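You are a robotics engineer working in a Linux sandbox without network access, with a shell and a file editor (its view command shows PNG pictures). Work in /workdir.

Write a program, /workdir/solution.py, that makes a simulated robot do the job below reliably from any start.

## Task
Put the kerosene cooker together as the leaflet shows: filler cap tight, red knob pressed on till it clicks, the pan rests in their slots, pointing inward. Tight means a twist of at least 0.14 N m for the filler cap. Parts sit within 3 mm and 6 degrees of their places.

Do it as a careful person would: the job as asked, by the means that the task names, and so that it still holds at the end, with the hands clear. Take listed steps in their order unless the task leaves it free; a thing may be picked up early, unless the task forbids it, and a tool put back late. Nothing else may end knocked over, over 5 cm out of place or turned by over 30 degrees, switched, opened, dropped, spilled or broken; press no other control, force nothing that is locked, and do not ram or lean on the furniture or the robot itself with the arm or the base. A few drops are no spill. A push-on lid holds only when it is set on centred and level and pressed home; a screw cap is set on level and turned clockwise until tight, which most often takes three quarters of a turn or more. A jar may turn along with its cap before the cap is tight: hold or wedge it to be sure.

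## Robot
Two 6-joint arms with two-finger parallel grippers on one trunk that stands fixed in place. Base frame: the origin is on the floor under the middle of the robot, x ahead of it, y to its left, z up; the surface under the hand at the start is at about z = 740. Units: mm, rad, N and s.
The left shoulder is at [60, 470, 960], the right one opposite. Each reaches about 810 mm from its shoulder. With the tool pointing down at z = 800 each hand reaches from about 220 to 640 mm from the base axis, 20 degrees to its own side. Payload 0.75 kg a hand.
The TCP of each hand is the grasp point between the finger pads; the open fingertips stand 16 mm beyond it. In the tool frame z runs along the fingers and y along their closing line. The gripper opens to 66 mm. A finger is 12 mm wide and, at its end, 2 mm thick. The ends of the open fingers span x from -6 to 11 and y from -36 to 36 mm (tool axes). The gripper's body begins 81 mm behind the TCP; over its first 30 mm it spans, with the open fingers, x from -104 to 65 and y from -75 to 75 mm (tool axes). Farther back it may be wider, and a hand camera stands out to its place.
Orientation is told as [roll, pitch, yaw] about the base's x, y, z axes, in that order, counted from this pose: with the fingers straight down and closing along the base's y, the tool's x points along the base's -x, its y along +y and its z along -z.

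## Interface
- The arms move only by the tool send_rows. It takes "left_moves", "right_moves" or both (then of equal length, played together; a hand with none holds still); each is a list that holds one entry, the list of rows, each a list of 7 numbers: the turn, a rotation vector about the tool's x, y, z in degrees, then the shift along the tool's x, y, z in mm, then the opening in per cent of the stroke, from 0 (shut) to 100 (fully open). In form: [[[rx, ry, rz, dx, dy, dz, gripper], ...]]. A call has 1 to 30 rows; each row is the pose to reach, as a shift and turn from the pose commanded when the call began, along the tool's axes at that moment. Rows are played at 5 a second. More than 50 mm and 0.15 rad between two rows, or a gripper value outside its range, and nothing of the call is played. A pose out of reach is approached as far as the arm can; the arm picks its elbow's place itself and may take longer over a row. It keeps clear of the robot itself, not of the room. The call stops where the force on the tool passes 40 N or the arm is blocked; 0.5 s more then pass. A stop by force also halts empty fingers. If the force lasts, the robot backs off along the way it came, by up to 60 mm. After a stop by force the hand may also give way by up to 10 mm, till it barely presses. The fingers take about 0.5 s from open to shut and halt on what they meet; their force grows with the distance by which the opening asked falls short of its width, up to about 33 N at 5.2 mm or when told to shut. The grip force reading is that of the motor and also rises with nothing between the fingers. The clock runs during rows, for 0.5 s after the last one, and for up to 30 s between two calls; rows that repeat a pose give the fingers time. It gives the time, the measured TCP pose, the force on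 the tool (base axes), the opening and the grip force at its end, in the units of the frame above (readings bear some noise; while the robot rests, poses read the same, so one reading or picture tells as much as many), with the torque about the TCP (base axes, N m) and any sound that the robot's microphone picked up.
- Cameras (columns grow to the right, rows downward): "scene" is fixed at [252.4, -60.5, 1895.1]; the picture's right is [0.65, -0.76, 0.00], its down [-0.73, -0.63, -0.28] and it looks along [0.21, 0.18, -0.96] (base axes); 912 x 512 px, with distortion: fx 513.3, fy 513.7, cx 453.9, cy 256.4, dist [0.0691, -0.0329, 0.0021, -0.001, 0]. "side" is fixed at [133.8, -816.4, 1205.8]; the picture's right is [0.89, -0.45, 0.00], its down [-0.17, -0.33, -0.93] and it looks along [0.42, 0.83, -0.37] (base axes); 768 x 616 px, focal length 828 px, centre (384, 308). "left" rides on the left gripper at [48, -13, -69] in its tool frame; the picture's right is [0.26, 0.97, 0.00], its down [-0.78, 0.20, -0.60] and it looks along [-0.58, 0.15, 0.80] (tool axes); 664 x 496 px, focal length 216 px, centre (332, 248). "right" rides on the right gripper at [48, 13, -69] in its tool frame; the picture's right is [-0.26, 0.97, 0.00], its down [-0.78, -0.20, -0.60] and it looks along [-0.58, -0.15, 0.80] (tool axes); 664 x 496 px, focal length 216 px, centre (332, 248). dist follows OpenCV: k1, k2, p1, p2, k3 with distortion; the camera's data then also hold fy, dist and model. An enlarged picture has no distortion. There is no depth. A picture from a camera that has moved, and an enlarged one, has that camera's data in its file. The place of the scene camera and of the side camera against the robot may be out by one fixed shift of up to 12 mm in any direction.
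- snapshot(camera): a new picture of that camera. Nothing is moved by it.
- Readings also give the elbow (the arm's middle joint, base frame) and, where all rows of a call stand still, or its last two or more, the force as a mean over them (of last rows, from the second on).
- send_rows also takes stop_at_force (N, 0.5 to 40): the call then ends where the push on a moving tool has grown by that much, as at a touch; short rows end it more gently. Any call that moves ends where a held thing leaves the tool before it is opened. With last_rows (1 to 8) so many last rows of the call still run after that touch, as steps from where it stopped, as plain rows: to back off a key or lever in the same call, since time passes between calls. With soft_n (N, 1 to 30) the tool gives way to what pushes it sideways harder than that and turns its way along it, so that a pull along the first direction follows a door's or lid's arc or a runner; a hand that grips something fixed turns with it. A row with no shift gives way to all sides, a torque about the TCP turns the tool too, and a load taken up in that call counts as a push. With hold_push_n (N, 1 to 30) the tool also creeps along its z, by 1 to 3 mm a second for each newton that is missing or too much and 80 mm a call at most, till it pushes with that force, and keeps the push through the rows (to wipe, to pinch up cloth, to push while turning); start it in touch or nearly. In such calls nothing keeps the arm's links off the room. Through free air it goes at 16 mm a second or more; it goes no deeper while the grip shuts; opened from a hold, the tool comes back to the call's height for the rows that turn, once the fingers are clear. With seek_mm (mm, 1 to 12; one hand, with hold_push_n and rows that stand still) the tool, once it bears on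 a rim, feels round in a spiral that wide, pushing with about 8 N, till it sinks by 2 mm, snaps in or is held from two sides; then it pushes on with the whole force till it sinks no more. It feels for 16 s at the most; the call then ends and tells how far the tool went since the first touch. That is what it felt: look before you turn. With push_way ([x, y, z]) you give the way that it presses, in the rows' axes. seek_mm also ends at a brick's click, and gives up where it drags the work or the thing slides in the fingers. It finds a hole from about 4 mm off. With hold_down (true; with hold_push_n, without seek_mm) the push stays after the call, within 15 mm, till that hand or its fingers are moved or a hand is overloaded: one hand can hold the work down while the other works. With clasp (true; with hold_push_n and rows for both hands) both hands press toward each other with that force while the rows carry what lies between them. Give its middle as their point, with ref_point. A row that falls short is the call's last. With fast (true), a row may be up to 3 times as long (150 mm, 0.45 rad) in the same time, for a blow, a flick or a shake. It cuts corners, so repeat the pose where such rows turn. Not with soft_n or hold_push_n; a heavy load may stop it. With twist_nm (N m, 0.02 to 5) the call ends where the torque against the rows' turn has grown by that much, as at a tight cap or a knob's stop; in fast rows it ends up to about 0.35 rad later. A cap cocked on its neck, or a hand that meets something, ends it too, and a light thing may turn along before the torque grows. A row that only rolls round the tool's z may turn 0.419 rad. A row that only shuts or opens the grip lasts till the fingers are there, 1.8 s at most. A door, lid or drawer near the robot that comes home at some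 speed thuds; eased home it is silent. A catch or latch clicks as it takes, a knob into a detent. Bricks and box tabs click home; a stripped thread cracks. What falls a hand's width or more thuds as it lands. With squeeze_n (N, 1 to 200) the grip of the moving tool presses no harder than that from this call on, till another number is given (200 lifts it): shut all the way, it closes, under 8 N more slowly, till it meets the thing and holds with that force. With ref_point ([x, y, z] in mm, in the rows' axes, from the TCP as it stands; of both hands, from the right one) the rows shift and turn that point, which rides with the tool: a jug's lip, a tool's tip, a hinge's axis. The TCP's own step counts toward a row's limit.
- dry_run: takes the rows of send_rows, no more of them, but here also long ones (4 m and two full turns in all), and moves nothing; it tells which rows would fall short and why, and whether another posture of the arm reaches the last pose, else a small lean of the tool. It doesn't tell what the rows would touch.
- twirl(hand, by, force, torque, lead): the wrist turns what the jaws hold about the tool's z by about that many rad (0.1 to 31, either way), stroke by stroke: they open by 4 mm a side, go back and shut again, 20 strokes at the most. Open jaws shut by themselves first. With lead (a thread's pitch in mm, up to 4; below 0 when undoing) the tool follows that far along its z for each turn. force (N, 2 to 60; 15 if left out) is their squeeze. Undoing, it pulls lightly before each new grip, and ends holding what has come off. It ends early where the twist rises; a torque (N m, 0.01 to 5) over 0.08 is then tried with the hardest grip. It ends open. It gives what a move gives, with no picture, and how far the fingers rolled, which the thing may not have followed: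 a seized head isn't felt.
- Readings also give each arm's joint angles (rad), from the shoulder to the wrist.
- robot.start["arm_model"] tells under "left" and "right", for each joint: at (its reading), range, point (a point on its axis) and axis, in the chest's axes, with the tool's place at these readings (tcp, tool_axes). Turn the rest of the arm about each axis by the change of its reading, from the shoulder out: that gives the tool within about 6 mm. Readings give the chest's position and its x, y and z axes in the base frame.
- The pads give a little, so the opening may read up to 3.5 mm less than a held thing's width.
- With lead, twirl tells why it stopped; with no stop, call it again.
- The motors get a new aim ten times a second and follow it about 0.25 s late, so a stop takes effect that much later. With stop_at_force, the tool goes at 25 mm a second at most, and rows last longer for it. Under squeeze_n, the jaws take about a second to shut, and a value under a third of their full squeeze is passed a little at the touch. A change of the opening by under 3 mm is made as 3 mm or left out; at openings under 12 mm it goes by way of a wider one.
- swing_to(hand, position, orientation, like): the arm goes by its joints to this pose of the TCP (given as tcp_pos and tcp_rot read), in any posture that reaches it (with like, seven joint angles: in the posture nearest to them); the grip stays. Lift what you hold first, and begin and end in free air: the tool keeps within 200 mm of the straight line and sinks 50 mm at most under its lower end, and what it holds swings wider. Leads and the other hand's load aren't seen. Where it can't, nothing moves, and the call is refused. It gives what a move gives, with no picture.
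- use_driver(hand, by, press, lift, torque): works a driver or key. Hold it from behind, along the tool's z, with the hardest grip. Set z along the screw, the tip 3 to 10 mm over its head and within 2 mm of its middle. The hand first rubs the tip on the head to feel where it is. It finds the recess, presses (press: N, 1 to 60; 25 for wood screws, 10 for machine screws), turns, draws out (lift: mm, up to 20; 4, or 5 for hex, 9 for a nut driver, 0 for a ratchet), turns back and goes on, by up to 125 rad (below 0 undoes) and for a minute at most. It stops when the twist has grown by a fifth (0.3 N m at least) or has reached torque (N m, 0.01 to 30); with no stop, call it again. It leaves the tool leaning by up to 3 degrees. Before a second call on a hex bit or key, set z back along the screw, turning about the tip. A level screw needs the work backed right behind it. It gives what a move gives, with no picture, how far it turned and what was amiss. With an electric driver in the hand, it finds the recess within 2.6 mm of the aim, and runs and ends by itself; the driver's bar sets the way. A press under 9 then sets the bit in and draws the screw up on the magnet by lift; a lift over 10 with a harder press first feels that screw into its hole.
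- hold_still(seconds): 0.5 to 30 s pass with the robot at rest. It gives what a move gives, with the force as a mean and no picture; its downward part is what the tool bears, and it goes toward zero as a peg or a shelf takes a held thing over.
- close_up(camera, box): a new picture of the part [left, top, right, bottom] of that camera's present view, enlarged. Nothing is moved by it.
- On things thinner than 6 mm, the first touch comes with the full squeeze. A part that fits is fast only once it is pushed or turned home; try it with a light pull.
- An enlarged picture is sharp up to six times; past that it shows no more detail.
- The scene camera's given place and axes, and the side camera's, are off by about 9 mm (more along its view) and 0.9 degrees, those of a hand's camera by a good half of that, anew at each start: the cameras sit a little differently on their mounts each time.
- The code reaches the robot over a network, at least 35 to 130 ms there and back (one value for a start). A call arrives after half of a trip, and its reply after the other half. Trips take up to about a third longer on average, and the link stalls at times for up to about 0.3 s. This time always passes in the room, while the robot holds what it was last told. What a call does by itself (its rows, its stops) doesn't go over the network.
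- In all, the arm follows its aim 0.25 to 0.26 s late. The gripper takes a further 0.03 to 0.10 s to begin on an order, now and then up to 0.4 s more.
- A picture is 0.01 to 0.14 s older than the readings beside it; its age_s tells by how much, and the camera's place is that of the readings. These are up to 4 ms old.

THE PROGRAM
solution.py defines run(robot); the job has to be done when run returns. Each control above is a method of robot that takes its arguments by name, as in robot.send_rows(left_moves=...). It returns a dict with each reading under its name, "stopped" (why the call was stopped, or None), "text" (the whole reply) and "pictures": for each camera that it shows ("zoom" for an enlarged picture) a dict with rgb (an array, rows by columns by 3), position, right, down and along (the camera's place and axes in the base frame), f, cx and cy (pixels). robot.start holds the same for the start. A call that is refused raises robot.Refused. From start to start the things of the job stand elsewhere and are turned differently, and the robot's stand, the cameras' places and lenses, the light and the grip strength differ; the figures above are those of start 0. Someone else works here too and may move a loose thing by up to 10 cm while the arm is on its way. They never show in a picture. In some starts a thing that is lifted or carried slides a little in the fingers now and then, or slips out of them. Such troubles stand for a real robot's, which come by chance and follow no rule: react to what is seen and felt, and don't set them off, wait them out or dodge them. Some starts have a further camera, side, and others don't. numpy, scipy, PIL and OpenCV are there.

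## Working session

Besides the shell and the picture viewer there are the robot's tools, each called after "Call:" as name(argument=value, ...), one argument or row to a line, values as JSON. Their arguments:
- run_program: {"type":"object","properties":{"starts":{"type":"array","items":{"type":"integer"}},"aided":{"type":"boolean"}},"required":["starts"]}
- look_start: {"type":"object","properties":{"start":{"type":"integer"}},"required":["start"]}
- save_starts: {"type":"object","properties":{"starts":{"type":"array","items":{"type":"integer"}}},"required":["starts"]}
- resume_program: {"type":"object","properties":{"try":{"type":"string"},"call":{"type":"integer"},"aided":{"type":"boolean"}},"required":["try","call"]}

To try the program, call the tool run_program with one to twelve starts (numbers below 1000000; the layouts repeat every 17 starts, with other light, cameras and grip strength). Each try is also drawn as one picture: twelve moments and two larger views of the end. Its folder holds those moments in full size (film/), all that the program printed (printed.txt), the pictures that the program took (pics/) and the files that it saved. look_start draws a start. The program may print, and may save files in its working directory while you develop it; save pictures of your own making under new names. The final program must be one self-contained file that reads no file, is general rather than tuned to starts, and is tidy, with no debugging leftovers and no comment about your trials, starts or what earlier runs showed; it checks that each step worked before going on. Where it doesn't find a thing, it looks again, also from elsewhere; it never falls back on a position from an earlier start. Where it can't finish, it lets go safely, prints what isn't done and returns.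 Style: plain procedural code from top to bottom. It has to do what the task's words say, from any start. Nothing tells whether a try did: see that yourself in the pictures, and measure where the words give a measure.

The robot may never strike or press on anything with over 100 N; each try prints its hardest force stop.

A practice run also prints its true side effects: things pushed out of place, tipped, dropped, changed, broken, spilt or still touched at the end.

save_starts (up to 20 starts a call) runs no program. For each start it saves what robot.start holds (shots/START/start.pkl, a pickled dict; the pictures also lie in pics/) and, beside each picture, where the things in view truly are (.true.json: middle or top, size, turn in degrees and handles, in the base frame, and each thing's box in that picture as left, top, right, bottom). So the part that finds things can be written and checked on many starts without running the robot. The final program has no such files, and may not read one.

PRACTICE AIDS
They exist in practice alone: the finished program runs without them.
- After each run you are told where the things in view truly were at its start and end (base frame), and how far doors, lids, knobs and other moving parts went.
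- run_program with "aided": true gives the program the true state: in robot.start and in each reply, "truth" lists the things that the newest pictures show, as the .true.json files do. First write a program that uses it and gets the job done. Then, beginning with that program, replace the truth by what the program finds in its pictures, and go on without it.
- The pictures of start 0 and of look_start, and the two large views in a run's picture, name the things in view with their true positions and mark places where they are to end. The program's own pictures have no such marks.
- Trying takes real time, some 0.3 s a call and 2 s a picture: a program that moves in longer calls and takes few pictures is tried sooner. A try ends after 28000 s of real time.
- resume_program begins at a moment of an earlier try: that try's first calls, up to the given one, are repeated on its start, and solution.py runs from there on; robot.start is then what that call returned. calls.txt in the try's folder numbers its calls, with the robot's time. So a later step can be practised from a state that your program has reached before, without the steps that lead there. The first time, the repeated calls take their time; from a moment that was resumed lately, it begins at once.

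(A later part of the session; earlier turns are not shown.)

```bash
cd /workdir; cat src/g_plan.py
```

```text
# ---------------------------------------------------------------- room to move

def box_points(outline, half_width, pitch=15):
    """Points on the faces of a prism, from its outline in the tool's x and z."""
    ring = np.vstack([np.linspace(a, b, int(norm(np.subtract(a, b)) / pitch) + 1, endpoint=False)
                      for a, b in zip(outline, outline[1:] + outline[:1])])
    return np.array([(x, y, z) for x, z in ring for y in np.linspace(-half_width, half_width, int(2 * half_width / pitch) + 2)])


HAND_POINTS = np.vstack([
    box_points(oblong(-22, 22, -100, -70), 76), box_points(oblong(22, 36, -101, -94), 60),
    box_points(oblong(-26, 24, -215, -100), 24, 20), box_points(oblong(43, 67, -94, -70), 25),
    box_points([(-104, -100), (-26, -112), (-26, -148), (-114, -126)], 31)])
FINGER_POINTS = np.array([(x, y, z) for z, x0, x1, y1 in ((16, -2.4, 7.5, 1.7), (4, -6, 10, 6.6), (-10, -11, 13, 12.4),
                                                           (-25, -15, 16, 18.5), (-44, -23, 31, 28), (-60, -23, 30, 28))
                          for x in (x0, (x0 + x1) / 2, x1) for y in (y1 / 6, y1)])
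COLUMNS = {kind: [(0, 0, FOOTPRINTS[kind], 2 * SHAPES[kind]["middle"][2])] for kind in SHAPES}
COLUMNS["ring"] = [(0, 0, 97, 13)]
COLUMNS["rest"] = [(x, 0, 7, 35) for x in np.linspace(-26, 26, 6)]
COLUMNS["tank"] = [(0, 0, 117, 48), (0, 0, 52, 90), (*NECK, 13, 82), (*PIN, 4, 74), (*PIN, 14, 61), (118, 0, 10, 61)] + [
    (95 * np.cos(a), 95 * np.sin(a), 11, 177) for a in np.radians(POSTS)]


def columns_of(things):
    """Upright columns that cover the things: x, y, radius and the height of the top."""
    columns = [(*moved(thing["pose"], (x, y, 0))[:2], radius, thing["pose"][2, 3] + top + radius * np.sin(lean(thing["pose"])))
               for thing in things for x, y, radius, top in COLUMNS[thing["kind"]]]
    return np.reshape(columns, (-1, 4))


def clearance(arm, tools, opening, columns, carried=np.zeros((0, 3))):
    """For a stack of tool poses, how far hand, forearm and carried points stay from columns, table, leaflet and stand."""
    fingers = np.vstack([(FINGER_POINTS + (0, opening / 2, 0)) * (1, side, 1) for side in (-1, 1)])
    points = np.vstack([fingers, carried, HAND_POINTS]) @ tools[:, :3, :3].transpose(0, 2, 1) + tools[:, None, :3, 3]
    wrists = tools[:, :3, 3] - arm["links"][2] * tools[:, :3, 2]
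    back = unit(arm["shoulder"] - wrists)
    forearm = [wrists + along * back + aside * np.cross(back, UP) - (0, 0, 35 - along / 8)
               for along in range(0, 280, 20) for aside in (-30, -10, 10, 30)]
    x, y, z = np.concatenate([points, np.stack(forearm, 1)], 1).T
    room = np.minimum(off_leaflet(x, y, z), np.maximum(x - 185, z - 845))
    room[len(fingers):] = np.minimum(room, z - TABLE)[len(fingers):]
    for middle_x, middle_y, radius, top in columns:
        room = np.minimum(room, np.maximum(np.hypot(x - middle_x, y - middle_y) - radius, z - top))
    return room.min(0)


def lifted(arm, pose, height):
    """The pose raised by so much, and leaning toward the shoulder or away from it as little as the joints ask."""
    axis, leans = unit(np.cross(pose[:3, 3] - arm["shoulder"], UP)), np.radians(np.arange(-60, 61, 2))
    poses = np.tile(shift(z=height) @ pose, (len(leans), 1, 1))
    poses[:, :3, :3] = rotation(np.outer(leans, axis)) @ pose[:3, :3]
    joints = true_joints(arm, poses)
    return poses[np.argmin(abs(joints - np.clip(joints, LOWEST, HIGHEST))[:, 1:5].sum(1) + 0.05 * abs(leans))]


def slid_by(thing):
    """How far a held part has sunk in the fingers."""
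    return moved(inv(thing["grip"]), PADS)[2] - HOLDS[thing["kind"]][0][2]


def travel(job, arm, goal, opening=None, watchful=False):
    """Go up, across above everything, and down to the goal, with a new opening from the top on.

    If watchful, a part that has slid on the way up is not taken across.
    """
    start, columns = tool_pose(arm), columns_of(standing(job))
    carried = moved(arm["holds"]["grip"], SHAPES[arm["holds"]["kind"]]["corners"][::3]) if arm["holds"] else np.zeros((0, 3))
    for height in np.arange(max(start[2, 3], goal[2, 3]), 1200, 15):
        first, last = [true_joints(arm, lifted(arm, pose, height - pose[2, 3])) for pose in (start, goal)]
        count = int(abs((last - first) * (16, 12, 12, 8, 8, 8)).max()) + 2
        across = [shift(*arm["errors"][18:21]) @ chain(arm, joints)[6] for joints in np.linspace(first, last, count)]
        fine = np.array([pose for a, b in zip(across, across[1:]) for pose in [a] + between(a, b, 15)])
        if clearance(arm, fine, max(arm["opening"], opening or 0), columns, carried).min() > 28:
            break
    up, down = [[lifted(arm, pose, rise) for rise in np.arange(height - pose[2, 3], 0, -25)[1:]] + [lifted(arm, pose, 0)]
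                for pose in (start, goal)]
    for leg in np.array_split([lifted(arm, start, 0)] * (not up[1:]) + up[-2::-1], 2 if watchful and up[2:] else 1):
        drive(job, arm, [reading_for(arm, pose) for pose in leg])
        if watchful:
            look(job, arm)
            say("slid %.1f" % slid_by(arm["holds"]))  # DEBUG
            if slid_by(arm["holds"]) > 4:
                raise Trouble(f"the {arm['holds']['name']} slides in the fingers")
    arm["opening"] = opening or arm["opening"]
    drive(job, arm, [reading_for(arm, pose) for pose in across + down])


def park(job, arm):
    """Take the arm out of the other's way and out of the scene camera's view."""
    side = np.sign(arm["shoulder"][1])
    goal = shift(300, 660 * side, 1070) @ spin(0.67 * side) @ spin(np.pi, (0, 1, 0))
    if norm(tool_pose(arm)[:3, 3] - goal[:3, 3]) > 60:
        travel(job, arm, goal)


def park_arms(job, but=None):
    for arm in job["arms"].values():
        if arm is not but:
            park(job, arm)


def nearest_arm(job, place):
    return min(job["arms"].values(), key=lambda arm: norm(arm["shoulder"] - place))


def viewpoint(job, arm, thing, turn, least=90):
    """The lowest pose of the tool, turned aside by so much, from which its camera has a free view of a thing."""
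    middle = moved(thing["pose"], SHAPES[thing["kind"]]["middle"])
    beside = shift(*middle) @ spin(np.angle(flat(middle - arm["shoulder"])) + turn) @ shift(-35) @ spin(np.pi, (0, 1, 0))
    for height in range(least, 270, 20):
        tool = lifted(arm, beside, height)
        view = arm["mount"] @ inv(tool)
        sight = moved(view, [middle])
        if (cast(bodies_of(standing(job, but=[thing]), view), unit(sight))[0][0] > norm(sight)
                and clearance(arm, tool[None], 66, columns_of(standing(job)))[0] > 25):
            break
    return tool


def guesses_for(thing):
    """The ways in which a part may lie where it was found: kind, pose, and how loosely that holds. The ring may lean on something."""
    if thing["kind"] == "ring":
        return [("ring", thing["pose"], spread(4, 6))]
    return [(kind, thing["pose"] @ spin(np.radians(angle)), spread((0, 0, 12 * (kind in OBLONG)), (7, 7, 1.5)))
            for kind in thing["may be"] for angle in range(0, 360, 30 if kind in OBLONG else 360)]


def inspect(job, thing):
    """Where it is in doubt how a part lies on the table, look from two sides; the guess that explains most edges wins."""
    if thing["seat"] is not None or not thing["in doubt"]:
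        return
    arm, guesses, gains, fits = nearest_arm(job, thing["pose"][:3, 3]), guesses_for(thing), 0, []
    park_arms(job, but=arm)
    for turn in (-0.75, 0.75):
        travel(job, arm, viewpoint(job, arm, thing, turn, 170 if thing["kind"] == "ring" else 90), 66)
        picture, view = look(job, arm, doubtful=[thing]), view_of(arm)
        others = finger_bodies(arm) + bodies_of(standing(job, but=[thing]), view)
        fits.append([fit(picture, [(SHAPES[kind], view @ pose)], others, view @ pose, prior) for kind, pose, prior in guesses])
        gains += np.array([result["length"].sum() * (result["score"] - 0.4) for result in fits[-1]])
    kind, pose, _ = guesses[gains.argmax()]
    best = max((results[gains.argmax()] for results in fits), key=lambda result: result["score"] * result["length"].sum())
    say("\nINSPECT", thing["name"], kind, "%.2f" % best["score"], best["step"] * (57, 57, 57, 1, 1, 1), "lean %.0f" % np.degrees(lean(pose @ pose_of(best["step"]))), [(guesses[i][0], int(i), round(gains[i])) for i in np.argsort(-gains)[:4]])  # DEBUG
    if best["score"] < (0.36 if "sleeve" in kind else 0.5):
        job["false finds"].append(pose[:2, 3])
        thing["pose"] = None
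        raise Trouble(f"the {thing['name']} is not where it seemed to be")
    thing["kind"], thing["may be"], thing["in doubt"] = kind, [kind], False
    thing["pose"] = pose @ pose_of(best["step"] * (1, 1, 1, 1, 1, kind == "ring"))


def survey(job):
    """Find anew every thing that is in no hand, with the scene camera."""
    park_arms(job)
    picture = enlarged_picture(job, "scene", job["scene"])
    known = [(thing, thing["pose"]) for thing in standing(job) if thing["kind"] != "tank" and thing["seat"] is None]
    tank = job["things"]["tank"]["pose"]
    for thing in job["things"].values():
        thing["pose"] = None
    find_top(job, picture)
    find_tank(job, picture, tank)
    for thing, pose in known:
        if judge(job, picture, model_of(job, thing), pose, spread((0, 0, 1), (2, 2, 0)))[0] > 0.25:
            thing["pose"] = pose
    for thing in missing_parts(job) if job["scene"] is not None else ():
        suspect(thing)
        if thing["kind"] == "ring":
            find_fallen_ring(job, picture)
    find_missing(job, picture, tank)
    job["scene"] = picture["view"]


def search_from_above(job):
    """Sweep the table with the hand cameras till every thing is found, and the fingers have shown well against it."""
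    for arm in job["arms"].values():
        side = np.sign(arm["shoulder"][1])
        for x, y, yaw in ((400, 380, 0.2), (290, 330, 0.3), (450, 170, 0.5), (260, 100, 0.6)):
            lacking = missing_parts(job) or job["things"]["tank"]["pose"] is None
            if lacking or arm["fitted"] < WELL_FITTED:
                travel(job, arm, shift(x, side * y, 1000) @ spin(-side * yaw) @ spin(np.pi, (0, 1, 0)), 44)
                look(job, arm)
            if lacking:
                find_missing(job, dict(enlarged_picture(job, arm["hand"], view_of(arm)), fingers=finger_bodies(arm)))
        park(job, arm)


# ---------------------------------------------------------------- choosing grips and routes
# For each kind: the point between the pads in the part's frame, the width there, and the opening to come and go with.

HOLDS = {"cap": ((0, 0, 11), 34, 50), "knob": ((0, 0, 14), 22, 38), "narrow sleeve": ((0, 0, 55), 40, 58),
         "spreader": ((0, 0, 18.5), 13, 32), "wide sleeve": ((0, 0, 51), 58, 66), "drum": ((0, 46.6, 64), 3, 17),
         "ring": ((0, 70, 7.5), 48, 64), "rest": ((6, 0, 22), 10, 40), "tank": ((95, 0, 135), 17.6, 40),
         "lying cap": ((2, 0, 17), 34, 50), "upturned cap": ((0, 0, 10.5), 34, 50), "lying knob": ((2, 0, 10.5), 21, 38),
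         "upturned knob": ((0, 0, 11), 21, 38), "lying narrow sleeve": ((15, 0, 20), 40, 58), "lying wide sleeve": ((14, 0, 29), 58, 66),
         "lying drum": ((29, 46.4, 44), 3, 20), "upended rest": ((2, 0, 25), 10, 34), "left-side rest": ((-9, 0, 9), 35, 52),
         "right-side rest": ((-9, 0, 9), 35, 52)}

# For each kind: its seat on what bears it, and the heights above that seat at which it meets something on its way in.
SEATS = {"cap": shift(*NECK, 72), "knob": shift(*PIN, 62), "narrow sleeve": shift(z=79), "spreader": shift(z=68),
         "wide sleeve": shift(z=79), "drum": shift(z=79), "ring": shift(z=165), "rest": shift(59, 0, 4)}
ENTRIES = {"cap": (10,), "knob": (12,), "narrow sleeve": (11,), "spreader": (7,), "wide sleeve": (92, 7), "drum": (92, 7),
           "ring": (12,), "rest": (14,)}
MARGINS = np.array([0.1, 0.05, 0.05, 0.1, 0.1, 0.15])


def grip_at(kind, place, flip, tilt):
    """The tool's pose in the part's frame: at a place round it, turned, and tilted about the closing line."""
    pads = (1.2, 0, 11) if kind == "cap" else PADS
    return spin(place) @ shift(*HOLDS[kind][0]) @ spin(flip) @ spin(np.pi + tilt, (0, 1, 0)) @ inv(shift(*pads))


def grips_for(kind):
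    limit = {"ring": 24, "drum": 32, "tank": 40}.get(kind, 56 if kind in FALLEN else 48)
    tilts, places = np.radians(range(-limit, limit + 1, 8)), np.radians({"ring": range(0, 120, 10), "tank": POSTS}.get(kind, [0]))
    flips = (0, np.pi) if kind in (*NOT_ROUND, *FALLEN, "drum") else (0,)
    grips = np.array([grip_at(kind, place, flip, tilt) for place in places for flip in flips for tilt in tilts])
    return grips[grips[:, 0, 2] < -0.7] if kind == "lying drum" else grips


def same_poses(kind, pose):
    """The poses at which the part looks as it does at this one."""
    step = 120 if kind == "ring" else 15 if kind not in OBLONG else 180 if kind.endswith(("sleeve", "drum")) else 360
    return np.array([pose @ spin(np.radians(angle)) for angle in range(0, 360, step)])


def starts_for(thing):
    """The poses in which a part may be taken, with their costs; a rest turns between the fingers when they close on it askew."""
    if thing["kind"] != "rest" or thing["seat"] is not None:
        return same_poses(thing["kind"], thing["pose"]), 0.0
    middle, skews = shift(*HOLDS["rest"][0]), np.radians([0, -15, 15, -30, 30, -42, 42])
    return np.array([thing["pose"] @ middle @ spin(skew) @ inv(middle) for skew in skews]), 4 * abs(skews)[:, None]


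def seats_for(job, thing):
    """The poses at which the part may be put on."""
    things, kind, base = job["things"], thing["upright"], bearer_of(job, thing)["pose"]
    if kind == "cap":
        return base @ np.array([SEATS[kind], SEATS[kind] @ spin(np.pi)])
    if kind == "rest":
        slots = [base @ spin(angle) @ SEATS[kind] for angle in np.radians(SLOTS)]
        taken = [other["pose"] for other in things.values() if other["kind"] == kind and other["done"]]
        return np.array([slot for slot in slots if all(norm(slot - pose) > 30 for pose in taken)])
    return same_poses(kind, (things["narrow sleeve"]["pose"] if kind == "spreader" else base) @ SEATS[kind])


def rise_of(kind):
    """How far the hand has to rise from its grip till the fingertips are above the part."""
    return 2 * SHAPES[kind]["middle"][2] - HOLDS[kind][0][2] + 7


def grip_costs(job, arm, thing, poses, grips, entry=0):
    """For each pose of a part and each grip, how awkward it is to work there; infinite where it cannot be done."""
    kind, tools = thing["kind"], (poses[:, None] @ grips).reshape(-1, 4, 4)
    joints = np.stack([true_joints(arm, shift(z=height) @ tools) for height in (0, max(rise_of(kind), entry) + 12)])
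    spare = np.minimum(joints - LOWEST, HIGHEST - joints).min(0)
    tilt = np.arccos(np.clip(-tools[:, 2, 2], -1, 1))
    costs = 2 * tilt + 0.1 * abs(joints[0, :, 5]) + 4 * np.maximum(0.4 - spare[:, 2], 0)
    margin = max(1 - 0.4 * job["caution"], 0.2) if thing["grip"] is None else -0.3
    costs[(spare < margin * MARGINS).any(1) | (tilt > (0.1 if entry and kind == "cap" else 1))] = np.inf
    fine, columns = np.flatnonzero(np.isfinite(costs)), columns_of(standing(job, but=with_mounted(job, thing)))
    for some in np.array_split(fine, len(fine) // 200 + 1) if len(fine) else ():
        room = clearance(arm, tools[some], HOLDS[kind][2], columns)
        costs[some] += np.where(room > 2 * margin, 10 / (abs(room) + 2), np.inf)
    return costs.reshape(len(poses), len(grips))


def plan_move(job, thing, goals, entry=0, extra=0.0):
    """The cheapest way to take a part to one of the goals, which may have extra costs."""
    plans = []
    for arm in job["arms"].values():
        if thing["grip"] is None:
            grips, (starts, skewed) = grips_for(thing["kind"]), starts_for(thing)
            taking = grip_costs(job, arm, thing, starts, grips) + skewed
        else:
            grips, starts = inv(thing["grip"])[None], [None]
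            taking = np.array([[0 if arm["holds"] is thing else np.inf]])
        usable = np.flatnonzero(np.isfinite(taking.min(0)))
        if len(usable) and len(goals):
            costs = taking.min(0)[usable] + grip_costs(job, arm, thing, goals, grips[usable], entry) + np.reshape(extra, (-1, 1))
            goal, grip = np.unravel_index(costs.argmin(), costs.shape)
            plans.append({"cost": costs.min(), "arm": arm, "start": starts[taking[:, usable[grip]].argmin()],
                          "grip": grips[usable[grip]], "goal": goals[goal]})
    return min(plans, key=lambda plan: plan["cost"], default={"cost": np.inf})


def slots_in_reach(job, ring):
    """Whether the pan rests can be put into a ring at this pose."""
    slots = np.array([ring @ spin(angle) @ SEATS["rest"] for angle in np.radians(SLOTS)])
    costs = [grip_costs(job, arm, new_thing("rest"), slots, grips_for("rest"), ENTRIES["rest"][0]) for arm in job["arms"].values()]
    return np.isfinite(costs).any((0, 2)).all()


def free_spots(job, thing, avoid=()):
    """Poses on the table, twelve at each place, where the part is clear of all things and of the columns to avoid."""
    grid = table_grid()[32:-32:12, ::10].reshape(-1, 3)
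    size, room = FOOTPRINTS[thing["kind"]], off_leaflet(*grid.T)
    for x, y, radius, _ in [*columns_of(standing(job, but=[thing])), *avoid]:
        room = np.minimum(room, norm(grid[:, :2] - (x, y), axis=1) - radius)
    near = np.min([norm(grid[:, :2] - arm["shoulder"][:2], axis=1) for arm in job["arms"].values()], 0) < 620
    places = grid[near & (room > size + 28) & (inside_top(job, grid) > max(size + 8, 45)), :2]
    return np.reshape([on_table(*place, yaw) for place in places for yaw in np.radians(range(0, 360, 30))], (-1, 4, 4))


def plan_hand_over(job, thing, goals, kind):
    """The cheapest way to set a part down, as it lies or turned into the given kind, where a hand can take it anew.

    That next grip is to serve for the goals, or else to slant enough for another quarter turn.
    """
    then = thing if kind == thing["kind"] else dict(thing, kind=kind)
    spots = free_spots(job, then)
    grips, onward = grips_for(kind), np.full(len(spots), np.inf)
    for arm in job["arms"].values():
        leaving = (np.where(grips[:, 0, 2] < -0.6, 0, np.inf) if kind in FALLEN
                   else grip_costs(job, arm, then, goals, grips, ENTRIES[kind][0]).min(0))
        if then is not thing and kind not in FALLEN:
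            leaving = np.minimum(leaving, 6)
        usable = np.isfinite(leaving)
        if usable.any() and len(spots):
            onward = np.minimum(onward, (grip_costs(job, arm, then, spots, grips[usable]) + leaving[usable]).min(1))
    if kind not in NOT_ROUND:
        onward = np.repeat(onward.reshape(-1, 12).min(1), 12)
    if then is not thing:
        spots = spots @ inv(SHAPES[thing["kind"]]["tip"])
    return plan_move(job, thing, spots[np.isfinite(onward)], extra=onward[np.isfinite(onward)])


def plan_aside(job, thing, place, distance, avoid=()):
    """The cheapest way to set a part down on a free spot at about this distance from a place."""
    spots = free_spots(job, thing, avoid)
    extra = abs(norm(spots[:, :2, 3] - place[:2], axis=1) - distance) / 80
    near = extra < extra.min(initial=9) + 3
    return plan_move(job, thing, spots[near], extra=extra[near])


# ---------------------------------------------------------------- choosing where the tank is to stand
# Here places and directions on the table are complex numbers.

TRAIL = 190.0
EASY_REACH = {"cap": 520, "knob": 560, "ring": 530, "rest": 505}


def flat(point):
    return point[0] + 1j * point[1]


def stance_of(pose):
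    return flat(pose[:, 3]), flat(pose[:, 0])


def towed(middle, facing, post, way):
    """Where the tank ends when the post at this angle is drawn along a straight way; it trails behind like a cart."""
    out = facing * np.exp(1j * post)
    off = np.angle(out * np.conj(way))
    turn = np.exp(1j * (2 * np.arctan(np.tan(off / 2) * np.exp(-abs(way) / TRAIL)) - off))
    return middle + way + HOLDS["tank"][0][0] * out * (1 - turn), facing * turn


def towed_pose(pose, post, way):
    middle, facing = towed(*stance_of(pose), post, way)
    return on_table(middle.real, middle.imag, np.angle(facing))


def strain(job, parts, middle, facing, caution):
    """How hard it is to put these parts on a tank that stands so; a drag counts about 1.

    With caution, the seats are to be nearer, and the tank is to leave more room round the first part.
    """
    total = caution * (parts[0]["seat"] is None) * np.maximum(250 - abs(middle - flat(parts[0]["pose"][:, 3])), 0) / 60
    for thing in parts:
        kind, costs = thing["upright"], []
        seat = middle + facing * {"cap": flat(NECK), "knob": flat(PIN)}.get(kind, 0)
        for arm in job["arms"].values():
            shoulder = flat(arm["shoulder"])
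            away = thing["pose"] is not None and abs(flat(thing["pose"][:, 3]) - shoulder) > (570 if kind == "cap" else 660)
            beyond = np.maximum(abs(seat - shoulder) - EASY_REACH.get(kind, 560) + 25 * caution, 0)
            handing = (20 if kind == "ring" else 2.5) * (1 + 2 * caution)
            costs.append((beyond / 35) ** 3 * (1 if kind in ("cap", "knob") else 0.4) + away * handing)
        total = total + np.min(costs, 0)
    return total


def drags_from(job, middle, facing, loose):
    """All drags from this stance: post, way, stance reached, cost, and which of the loose things are in the way."""
    post, off, length = [grid.ravel() for grid in np.meshgrid(np.radians(POSTS), np.radians(range(-120, 121, 20)), range(40, 290, 30))]
    way = length * facing * np.exp(1j * (post + off))
    middles, facings = towed(middle, facing, post, way * np.linspace(0, 1, 7)[:, None])
    wrists = middles[::3] + facings[::3] * np.exp(1j * post) * np.reshape((95, 140, 185), (3, 1, 1))
    spans = np.array([abs(wrists - flat(arm["shoulder"])) for arm in job["arms"].values()])
    overhang = np.maximum(117 - inside_top(job, np.stack([middles[-1].real, middles[-1].imag], -1)), 0)
    fine = ((spans > 270) & (spans < 550)).all(2).any((0, 1)) & (overhang <= 35 * job["things"]["knob"]["done"]) & (middles[-1].real < 590)
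    middles, facings, length = middles[:, fine, None], facings[:, fine, None], length[fine]
    spots, sizes = np.array([flat(thing["pose"][:, 3]) for thing in loose]), [FOOTPRINTS[thing["kind"]] for thing in loose]
    gaps = np.minimum(abs(middles - spots) - 117, abs(middles + facings * PIN[0] - spots) - 12) - sizes
    in_way = gaps[1:].min(0) < np.minimum(14 + length[:, None] / 15, gaps[0] - 1)
    costs = 0.7 + length / 300 + (off[fine] / 2) ** 2 + overhang[fine] / 12
    return post[fine], way[fine], middles[-1, :, 0], facings[-1, :, 0], costs, in_way


def grip_for_drag(job, post, way):
    """The arm and the grip on this post that serve best all along the way, and the poses that the tank passes."""
    tank = job["things"]["tank"]
    passed = np.array([towed_pose(tank["pose"], post, way * part) for part in np.linspace(0, 1, 9)])
    grips = np.split(grips_for("tank"), 3)[np.argmin(abs(np.radians(POSTS) - post))]
    costs = np.array([grip_costs(job, arm, tank, passed[::4], grips).sum(0) for arm in job["arms"].values()])
    hand, grip = np.unravel_index(costs.argmin(), costs.shape)
    return {"cost": costs.min(), "arm": job["arms"][HANDS[hand]], "grip": grips[grip], "post": post, "way": way, "passed": passed}


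def plan_drag(job, parts, caution):
    """The first of the drags that bring the tank within reach for these parts at the least cost; None where it is best left.

    The more drags there have been in a row, the more one has to gain.
    """
    tank = job["things"]["tank"]
    loose = standing(job, but=with_mounted(job, tank))
    tolls = np.array([thing["toll"] for thing in loose])
    queue, cheapest = [(0, 0, *stance_of(tank["pose"]), np.zeros(len(loose), bool), None)], {}
    best, best_drag, count = strain(job, parts, *stance_of(tank["pose"]), caution) - 0.6 - 0.15 * job["drags"] ** 2, None, 0
    while queue and queue[0][0] < best:
        cost, _, middle, facing, cleared, first = heappop(queue)
        total = cost + strain(job, parts, middle, facing, caution)
        if first and total < best and np.isfinite(grip_for_drag(job, *first[:2])["cost"]):
            best, best_drag = total, first
        posts, ways, middles, facings, costs, in_way = drags_from(job, middle, facing, loose)
        costs = cost + costs + (in_way & ~cleared) @ tolls
        for i in np.flatnonzero(costs < best):
            cell = (middles[i].real // 30, middles[i].imag // 30, np.angle(facings[i]) // 0.3)
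            if costs[i] < cheapest.get(cell, np.inf) - 0.1:
                cheapest[cell], count = costs[i], count + 1
                heappush(queue, (costs[i], count, middles[i], facings[i], cleared | in_way[i], first or (posts[i], ways[i], in_way[i])))
    say("\ndrag total %.1f" % best, count)  # DEBUG
    if best_drag is None:
        return None
    return dict(grip_for_drag(job, *best_drag[:2]), blockers=[thing for thing, hit in zip(loose, best_drag[2]) if hit])
```

```bash
cd /workdir; cat src/h_work.py src/b_shapes.py; cat dev/logger.py
```

```text
# ---------------------------------------------------------------- taking and setting down

def goal_of(arm, target, offset, height):
    """The tool's pose at which it, or the part that it holds, is at an offset from the target, and raised by the height."""
    pose = shift(z=height) @ (target["pose"] @ offset if target else offset)
    return pose @ inv(arm["holds"]["grip"]) if arm["holds"] else pose


def working_point(arm):
    return arm["holds"]["grip"][:3, 3] if arm["holds"] else PADS


def align(job, arm, target, offset, height, mm):
    """Move, look and correct till the hand is that near to its goal."""
    for attempt in range(6):
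        settle(job, arm, goal_of(arm, target, offset, height), 0.8 * mm, working_point(arm))
        look(job, arm, target)
        miss, angle = miss_of(arm, goal_of(arm, target, offset, height), working_point(arm))
        say("miss", miss, "%.1f" % np.degrees(angle))  # DEBUG
        if norm(miss * (1, 1, 0.5)) < mm * (1 + attempt / 4) and angle < 0.015 * (1 + mm):
            return
    raise Trouble(f"the {arm['hand']} hand does not come to its place")


def take(job, arm, thing, grip):
    """Close the fingers on a thing, with the tool at this pose in the thing's frame."""
    _, width, opening = HOLDS[thing["kind"]]
    aslant = thing["kind"] == "lying drum" or lean(thing["pose"]) > 0.1
    ready, rise = (grip @ shift(z=-30), 0) if aslant else (grip, rise_of(thing["kind"]) + 10)
    park_arms(job, but=arm)
    travel(job, arm, goal_of(arm, thing, ready, rise + 30), opening)
    look(job, arm, thing)
    align(job, arm, thing, ready, rise, min((opening - width) / 4, 3))
    align(job, arm, thing, grip, 0, 1.6)
    set_opening(job, arm, 0)
    say("width", arm["width"])  # DEBUG
    if not holds_firmly(arm, thing):
        raise Trouble(f"the fingers missed the {thing['name']}")


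def holds_firmly(arm, thing):
    width = HOLDS[thing["kind"]][1]
    return max(width - 5, 0.3) < arm["width"] < width + 4


def pick_up(job, thing, plan):
    arm, turn = plan["arm"], inv(thing["pose"]) @ plan["start"]
    take(job, arm, thing, turn @ plan["grip"])
    thing["planned"], thing["fitted"], thing["seat"], arm["holds"] = inv(plan["grip"]), 0, None, thing
    thing["grip"] = squared(inv(tool_pose(arm)) @ thing["pose"] @ turn, thing["planned"])
    glide(job, arm, shift(z=rise_of(thing["kind"]) + 10) @ tool_pose(arm), 8)
    look(job, arm)


def release(job, arm, opening, kind):
    """Open the fingers where they are, and rise above the kind of thing that they held."""
    drive(job, arm, [arm["joints"]])
    set_opening(job, arm, opening)
    glide(job, arm, lifted(arm, tool_pose(arm), rise_of(kind) + 12), 8)


def set_down(job, arm, spot):
    """Stand the held part on the table."""
    thing, kind = arm["holds"], arm["holds"]["kind"]
    travel(job, arm, goal_of(arm, None, spot, 45))
    look(job, arm)
    align(job, arm, None, spot, 20 if thing["fitted"] is None else 12, 4)
    creep(job, arm, goal_of(arm, None, spot, -2), working_point(arm), 4)
    pose, thing["grip"], arm["holds"] = tool_pose(arm) @ thing["grip"], None, None
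    if lean(spot) > 1:
        pose, thing["kind"] = pose @ SHAPES[kind]["tip"], FALLEN[kind][0]
        suspect(thing)
    thing["pose"] = on_table(*pose[:2, 3], heading(pose))
    release(job, arm, HOLDS[kind][2], thing["kind"])
    look(job, arm, thing)


def move_part(job, thing, plan):
    """Take a part to another spot on the table."""
    if not np.isfinite(plan["cost"]):
        raise Trouble(f"there is no way to move the {thing['name']}")
    say("\n==== move", thing["name"], thing["kind"], plan["arm"]["hand"], plan["goal"][:2, 3], "%.1f" % plan["cost"], "lean %.0f" % np.degrees(lean(plan["goal"])), "tilt %.0f" % np.degrees(np.arccos(min(1, -plan["grip"][2, 2]))))  # DEBUG
    if thing["grip"] is None:
        pick_up(job, thing, plan)
    set_down(job, plan["arm"], plan["goal"])


def drag_tank(job, drag):
    """Clear the way, then draw the tank along by a post, turning the hand as the tank turns."""
    tank, arm, grip = job["things"]["tank"], drag["arm"], drag["grip"]
    way = np.vstack([columns_of([dict(tank, pose=pose)]) for pose in drag["passed"]])
    for thing in drag["blockers"]:
        inspect(job, thing)
        plan = plan_aside(job, thing, nearest_arm(job, thing["pose"][:3, 3])["shoulder"], 430, way)
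        if not np.isfinite(plan["cost"]):
            thing["toll"] += 6
            return
        move_part(job, thing, plan)
    say("\n==== drag", arm["hand"], np.round(drag["way"]), drag["passed"][-1][:2, 3])  # DEBUG
    take(job, arm, tank, grip)
    job["drags"] += 1
    goal, sag = flat(moved(drag["passed"][-1] @ grip, PADS)), arm["sag"]
    for _ in range(int(abs(drag["way"]) / 12) + 5):
        pads = flat(moved(tool_pose(arm), PADS))
        if abs(goal - pads) < 8 or abs(pads - flat(moved(tank["pose"] @ grip, PADS))) > 7:
            break
        step = (goal - pads) * min(20 / abs(goal - pads), 1)
        glide(job, arm, towed_pose(tank["pose"], drag["post"], step) @ grip, 8)
        put(job, tank, towed_pose(tank["pose"], drag["post"], flat(moved(tool_pose(arm), PADS)) - pads))
        look(job, arm, tank)
        say("at", tank["pose"][:2, 3], "%.0f" % np.degrees(heading(tank["pose"])), step_of(inv(tank["pose"] @ grip) @ tool_pose(arm)) * (57, 57, 57, 1, 1, 1), arm["width"])  # DEBUG
    arm["sag"] = sag
    release(job, arm, HOLDS["tank"][2], "tank")
    look(job, arm, tank)


# ---------------------------------------------------------------- shapes

WHITE, GREEN, BRASS, RED = (1, 1, 1), (0.32, 0.53, 0.43), (0.66, 0.51, 0.25), (0.85, 0.3, 0.28)
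GREY, DULL, BLACK, SHADOW = (0.52, 0.51, 0.5), (0.35, 0.35, 0.35), (0.25, 0.25, 0.25), (0.15, 0.15, 0.15)
PINK, MAROON, BRONZE, UNKNOWN = (0.95, 0.75, 0.72), (0.45, 0.13, 0.12), (0.45, 0.32, 0.12), (np.nan, np.nan, np.nan)


def tint_of(colours):
    """Log colours, in which hue counts twice as much as brightness."""
    logs = np.log(colours + 0.1)
    return 2 * logs - logs.mean(-1, keepdims=True)


def shaded(colour, facing_up):
    return tint_of(np.multiply.outer(0.86 + 0.14 * np.asarray(facing_up), colour))


def lathe(profile, colours, at=(0, 0), smooth=()):
    """A round solid from (radius, height) points, anticlockwise; the rims listed in smooth show only as outlines."""
    profile, bands, tints, points, tangents = np.array(profile, float), [], [], [], []
    for i, ((r0, z0), (r1, z1)) in enumerate(zip(profile, profile[1:])):
        bands.append([*at, r0, z0, r1, z1 + 0.01 * (z0 == z1)])
        colour = colours[i] if isinstance(colours, list) else colours
        tints.append(shaded(colour, (r0 - r1) / np.hypot(r1 - r0, z1 - z0)))
        if r0 > 0:
            a = np.arange(0, 2 * np.pi, 1 / r0)
            points.append(np.c_[at[0] + r0 * np.cos(a), at[1] + r0 * np.sin(a), z0 + 0 * a])
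            tangents.append(np.c_[-np.sin(a), np.cos(a), 0 * a, 0 * a + (i not in smooth)])
    return {"bands": bands, "band tints": tints, "points": points, "tangents": tangents}


def block(corners, colour, edged=True):
    """A convex solid round the corners; one that is not edged only hides what lies behind it."""
    hull = ConvexHull(corners)
    points, tangents = [], []
    for i, others in enumerate(hull.neighbors):
        for j in others:
            if edged and i < j and hull.equations[i, :3] @ hull.equations[j, :3] < 0.9:
                a, b = hull.points[np.intersect1d(hull.simplices[i], hull.simplices[j])]
                part = np.arange(0.8, norm(b - a) - 0.5)[:, None]
                points.append(a + part * unit(b - a))
                tangents.append(0 * part + np.r_[unit(b - a), 1])
    planes = np.unique(hull.equations.round(5), axis=0)
    return {"blocks": [(planes, shaded(colour, planes[:, 2]))], "points": points, "tangents": tangents, "corners": [hull.points]}


def slab(outline, y0, y1, colour, degrees=0, edged=True):
    corners = [(x, y, z) for x, z in outline for y in (y0, y1)]
    return block(moved(spin(np.radians(degrees)), corners), colour, edged)


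def oblong(x0, x1, z0, z1):
    return [(x0, z0), (x1, z0), (x1, z1), (x0, z1)]


def shape_of(*solids):
    shape = {key: [item for solid in solids for item in solid.get(key, [])]
             for key in ("bands", "band tints", "blocks", "points", "tangents", "corners")}
    shape["bands"], shape["band tints"] = np.reshape(shape["bands"], (-1, 6)), np.array(shape["band tints"])
    shape["points"], shape["tangents"] = np.vstack(shape["points"]), np.vstack(shape["tangents"])
    shape["corners"] = np.vstack(shape["corners"] + [shape["points"][::4]])
    shape["middle"] = (shape["corners"].min(0) + shape["corners"].max(0)) / 2
    return dict(shape, size=norm(shape["corners"] - shape["middle"], axis=1).max() + 2, frame=np.eye(4))


def tipped(shape, degrees):
    """The shape turned by so much about z, tipped over about y, and laid down with its middle over the origin."""
    tip = spin(np.pi / 2, (0, 1, 0)) @ spin(np.radians(degrees))
    tip = shift(*-moved(tip, shape["middle"])[:2], -moved(tip, shape["corners"])[:, 2].min()) @ tip
    return dict(shape, tip=tip, frame=tip @ shape["frame"], corners=moved(tip, shape["corners"]), middle=moved(tip, shape["middle"]))


def tube(outer, inner, height, outside, inside, stands=True):
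    """An open tube; what shows through one that stands lies in its shadow."""
    profile = [(inner, 0), (outer, 0), (outer, height), (inner, height), (inner, 0.5)] + [(0, 0.5)] * stands
    return shape_of(lathe(profile, [inside, outside, GREY, inside, SHADOW], smooth=(0,)))


def red_knob(foot):
    """The knob; the foot of one that stands mirrors the table."""
    profile = [(0, 12), (3.7, 12), (3.7, 0), (8.7, 0), (9.8, 3), (10.4, 15.4), (10.6, 20), (8.3, 22), (0, 22)]
    return shape_of(lathe(profile, [MAROON, MAROON, RED, foot, foot, RED, RED, RED], smooth=(4, 5, 6, 7)))


def finger(side):
    """A finger as the hand camera sees it, in the tool's frame when shut: the blade, and the knuckle behind it."""
    blade = [(7.5, 0.17, 16), (7.5, 1.7, 16), (-2.37, 0.17, 16), (-2.37, 1.7, 16),
             (18, 3.93, -34), (18, 22.2, -34), (-23.1, 5.13, -50), (-23.1, 28.7, -50)]
    knuckle = [(17, -31), (27, -37), (31, -44), (30, -54), (24, -82), (-20, -82), (-24, -49)]
    return shape_of(block(np.multiply(blade, (1, side, 1)), BLACK), slab(knuckle, 3 * side, 28 * side, BLACK, edged=False))


POSTS, SLOTS = (90, 210, 330), (30, 150, 270)
NECK, PIN = (0, -87.5), (135.2, 0)
SHAPES = {
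    "tank": shape_of(
        lathe([(0, 0), (115, 0), (115, 37), (117, 40.7), (110.6, 45.5), (103.4, 48), (0, 48)], GREEN, smooth=(2, 4, 5)),
        lathe([(0, 74), (52, 74), (52, 86), (50.7, 86), (49, 82), (49, 79), (0, 79)], [DULL, DULL, GREY, DULL, DULL, (0.42, 0.41, 0.41)],
              smooth=(4,)),
        lathe([(25.3, 79), (25.3, 83), (23.8, 86), (22.1, 86), (22.1, 79)], [DULL, GREY, GREY, DULL], smooth=(1,)),
        lathe([(16.4, 79), (16.4, 86), (13, 90), (0, 90)], [SHADOW, GREY, GREY]),
        lathe([(12.9, 48), (12.9, 79.6), (10.3, 82), (9, 82), (0, 82)], [DULL, GREY, DULL, BLACK], NECK),
        lathe([(3, 61), (3, 72), (1.9, 74), (0, 74)], GREY, PIN, smooth=(1,)),
        slab(oblong(20, 146, 57, 61), -8.8, 8.8, GREY),
        *[slab(oblong(88.4, 101.8, 48, 165), -8.8, 8.8, BLACK, a) for a in POSTS],
        *[slab([(95, 165), (101.8, 165), (101.8, 177), (99.5, 177), (95, 171)], -8.8, 8.8, BLACK, a) for a in POSTS]),
    "cap": shape_of(lathe([(0, 14), (14, 14), (14, 0), (17, 0), (17, 16.5), (15.7, 18), (0, 18)], [BRASS, BRONZE] + [BRASS] * 4, smooth=(4,))),
    "knob": red_knob(PINK),
    "narrow sleeve": tube(20, 18.1, 73.5, GREY, BLACK),
    "spreader": shape_of(lathe([(0, 0), (15, 0), (16.1, 3), (16.1, 7), (21, 7), (21, 9), (6, 11), (6, 21), (7, 21), (7, 23),
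                                (6, 24), (0, 24)], BRASS, smooth=(2, 9))),
    "wide sleeve": tube(29, 27.2, 68.7, GREY, DULL),
    "drum": tube(48, 45.5, 79.4, UNKNOWN, GREY),
    "ring": shape_of(
        lathe([(46, 0), (94, 0), (94, 18), (91, 18), (91, 4), (49, 4), (49, 11), (46, 11), (46, 0)],
              [BLACK, BLACK, BLACK, SHADOW, BLACK, SHADOW, BLACK, BLACK]),
        *[slab(oblong(48.2, 91, low, high), 7.2 * side, 9 * side, colour, a, edged=low > 4)
          for a in SLOTS for side in (-1, 1) for low, high, colour in ((4, 12.75, BLACK), (12.75, 12.8, DULL))]),
    "rest": shape_of(
        slab([(-9, 1.4), (-7.6, 0), (29.6, 0), (31, 1.4), (31, 31), (27, 35), (-9, 35)], -5, 5, GREY),
        slab([(-9, 18.3), (-31, 29), (-31, 35), (-9, 35)], -5, 5, GREY)),
}
LOOSE_SHAPES = {**SHAPES, "narrow sleeve": tube(20, 18.1, 73.5, GREY, BLACK, False), "wide sleeve": tube(29, 27.2, 68.7, GREY, DULL, False),
                "drum": tube(48, 45.5, 79.4, UNKNOWN, UNKNOWN, False), "knob": red_knob(RED)}

# A part that has fallen over is a kind of its own: the kind that one quarter turn makes of it, and the side that it fell to.
FALLEN = {"lying cap": ("cap", 0), "upturned cap": ("lying cap", 0), "lying knob": ("knob", 0), "upturned knob": ("lying knob", 0),
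          "lying narrow sleeve": ("narrow sleeve", 0), "lying wide sleeve": ("wide sleeve", 0), "lying drum": ("drum", 0),
          "upended rest": ("rest", 0), "left-side rest": ("upended rest", 90), "right-side rest": ("upended rest", -90)}
for fallen, (righted, fell_to) in FALLEN.items():
    SHAPES[fallen] = LOOSE_SHAPES[fallen] = tipped(LOOSE_SHAPES[righted], fell_to)
FINGERS = {side: finger(side) for side in (-1, 1)}


import pickle, time
np.set_printoptions(suppress=True,precision=1,linewidth=250)
SAID=open('said.txt','w'); LOOKS={}
def say(*a): print(*a,end=' | ',file=SAID,flush=True)
def remember(job,arm,picture):
    v=view_of(arm); LOOKS[job['robot'].n]=dict(hand=arm['hand'],view=v,mount=arm['mount'],width=arm['width'],tool=tool_pose(arm),read=arm['read'],held=(arm['holds']['kind'],arm['holds']['grip']) if arm['holds'] else None,things=[(t['kind'],t['pose']) for t in standing(job)])
class Logged:
    def __init__(s,robot): s.robot=robot; s.start=robot.start if 'left' in robot.start['pictures'] and 'right' in robot.start['pictures'] else pickle.load(open('/workdir/shots/15/start.pkl','rb')); s.Refused=robot.Refused; s.log=[]; s.r=robot.start; s.truth=robot.start.get('truth'); s.tag=None; s.n=0; ROBOT.append(s)
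    def __getattr__(s,name):
        def call(**k):
            r=getattr(s.robot,name)(**k); s.n+=1
            if 't' in r: s.r=r
            if r.get('truth'): s.truth=r['truth']
            for key in r:
                if 'sound' in key or 'heard' in key or 'micro' in key: say('SOUND',s.n,key,r[key])
            if r.get('stopped'): say('STOP',s.n,r['stopped'])
            s.log.append(dict(n=s.n,name=name,tag=s.tag,args=k,reply={a:b for a,b in r.items() if a!='pictures'},pics={c:{a:b for a,b in p.items() if a!='rgb'} for c,p in r['pictures'].items()}))
            return r
        return call
    def save(s): pickle.dump(s.log,open('log.pkl','wb')); pickle.dump(LOOKS,open('looks.pkl','wb'))
def new_job(robot):
    return {'robot':robot,'scene':None,'heard':'','arms':{h:new_arm(robot.start,h) for h in HANDS},'things':{n:new_thing(n) for n in ('tank',)+PARTS}}
import copy,traceback
STATES={}
def checkpoint(job):
    STATES[job['robot'].n+job.get('base',0)]=copy.deepcopy({k:(v if k!='arms' else {h:dict(a) for h,a in v.items()}) for k,v in job.items() if k!='robot'}); pickle.dump(STATES,open('states.pkl','wb')); say('\nCHECKPOINT',job['robot'].n+job.get('base',0))
def resumed(robot,run,n):
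    import glob
    job=pickle.load(open(glob.glob('/workdir/runs/'+run+'*/states.pkl')[0],'rb'))[n]; job['robot']=robot; job['base']=n; job.setdefault('heard',''); job.setdefault('drags',0); [take_reading(a,robot.robot.start) for a in job['arms'].values() if a['hand']+'_tcp_pos' in robot.robot.start]; return job
def tr(robot,word): return [(t['centre'],t['yaw'],t['tilt'],t['foot_top_z']) for t in robot.truth or [] if word in t['name']]
def rep(r): say({k:v for k,v in r.items() if k not in('pictures','text','truth') and not k.startswith(('left','chest')) and 'joint' not in k and 'elbow' not in k})

TROUBLES=[0]
def debug_stop(job):
    TROUBLES[0]+=1; job['robot'].save(); return TROUBLES[0]>=MAXTROUBLES
VERB=False
_run=run
def run(robot):
    try: _run(robot)
    except Exception:
        say('\nTROUBLE CRASH',traceback.format_exc()[-300:].replace('\n',' ')); print(traceback.format_exc()); ROBOT[0].save()
ROBOT=[]
```

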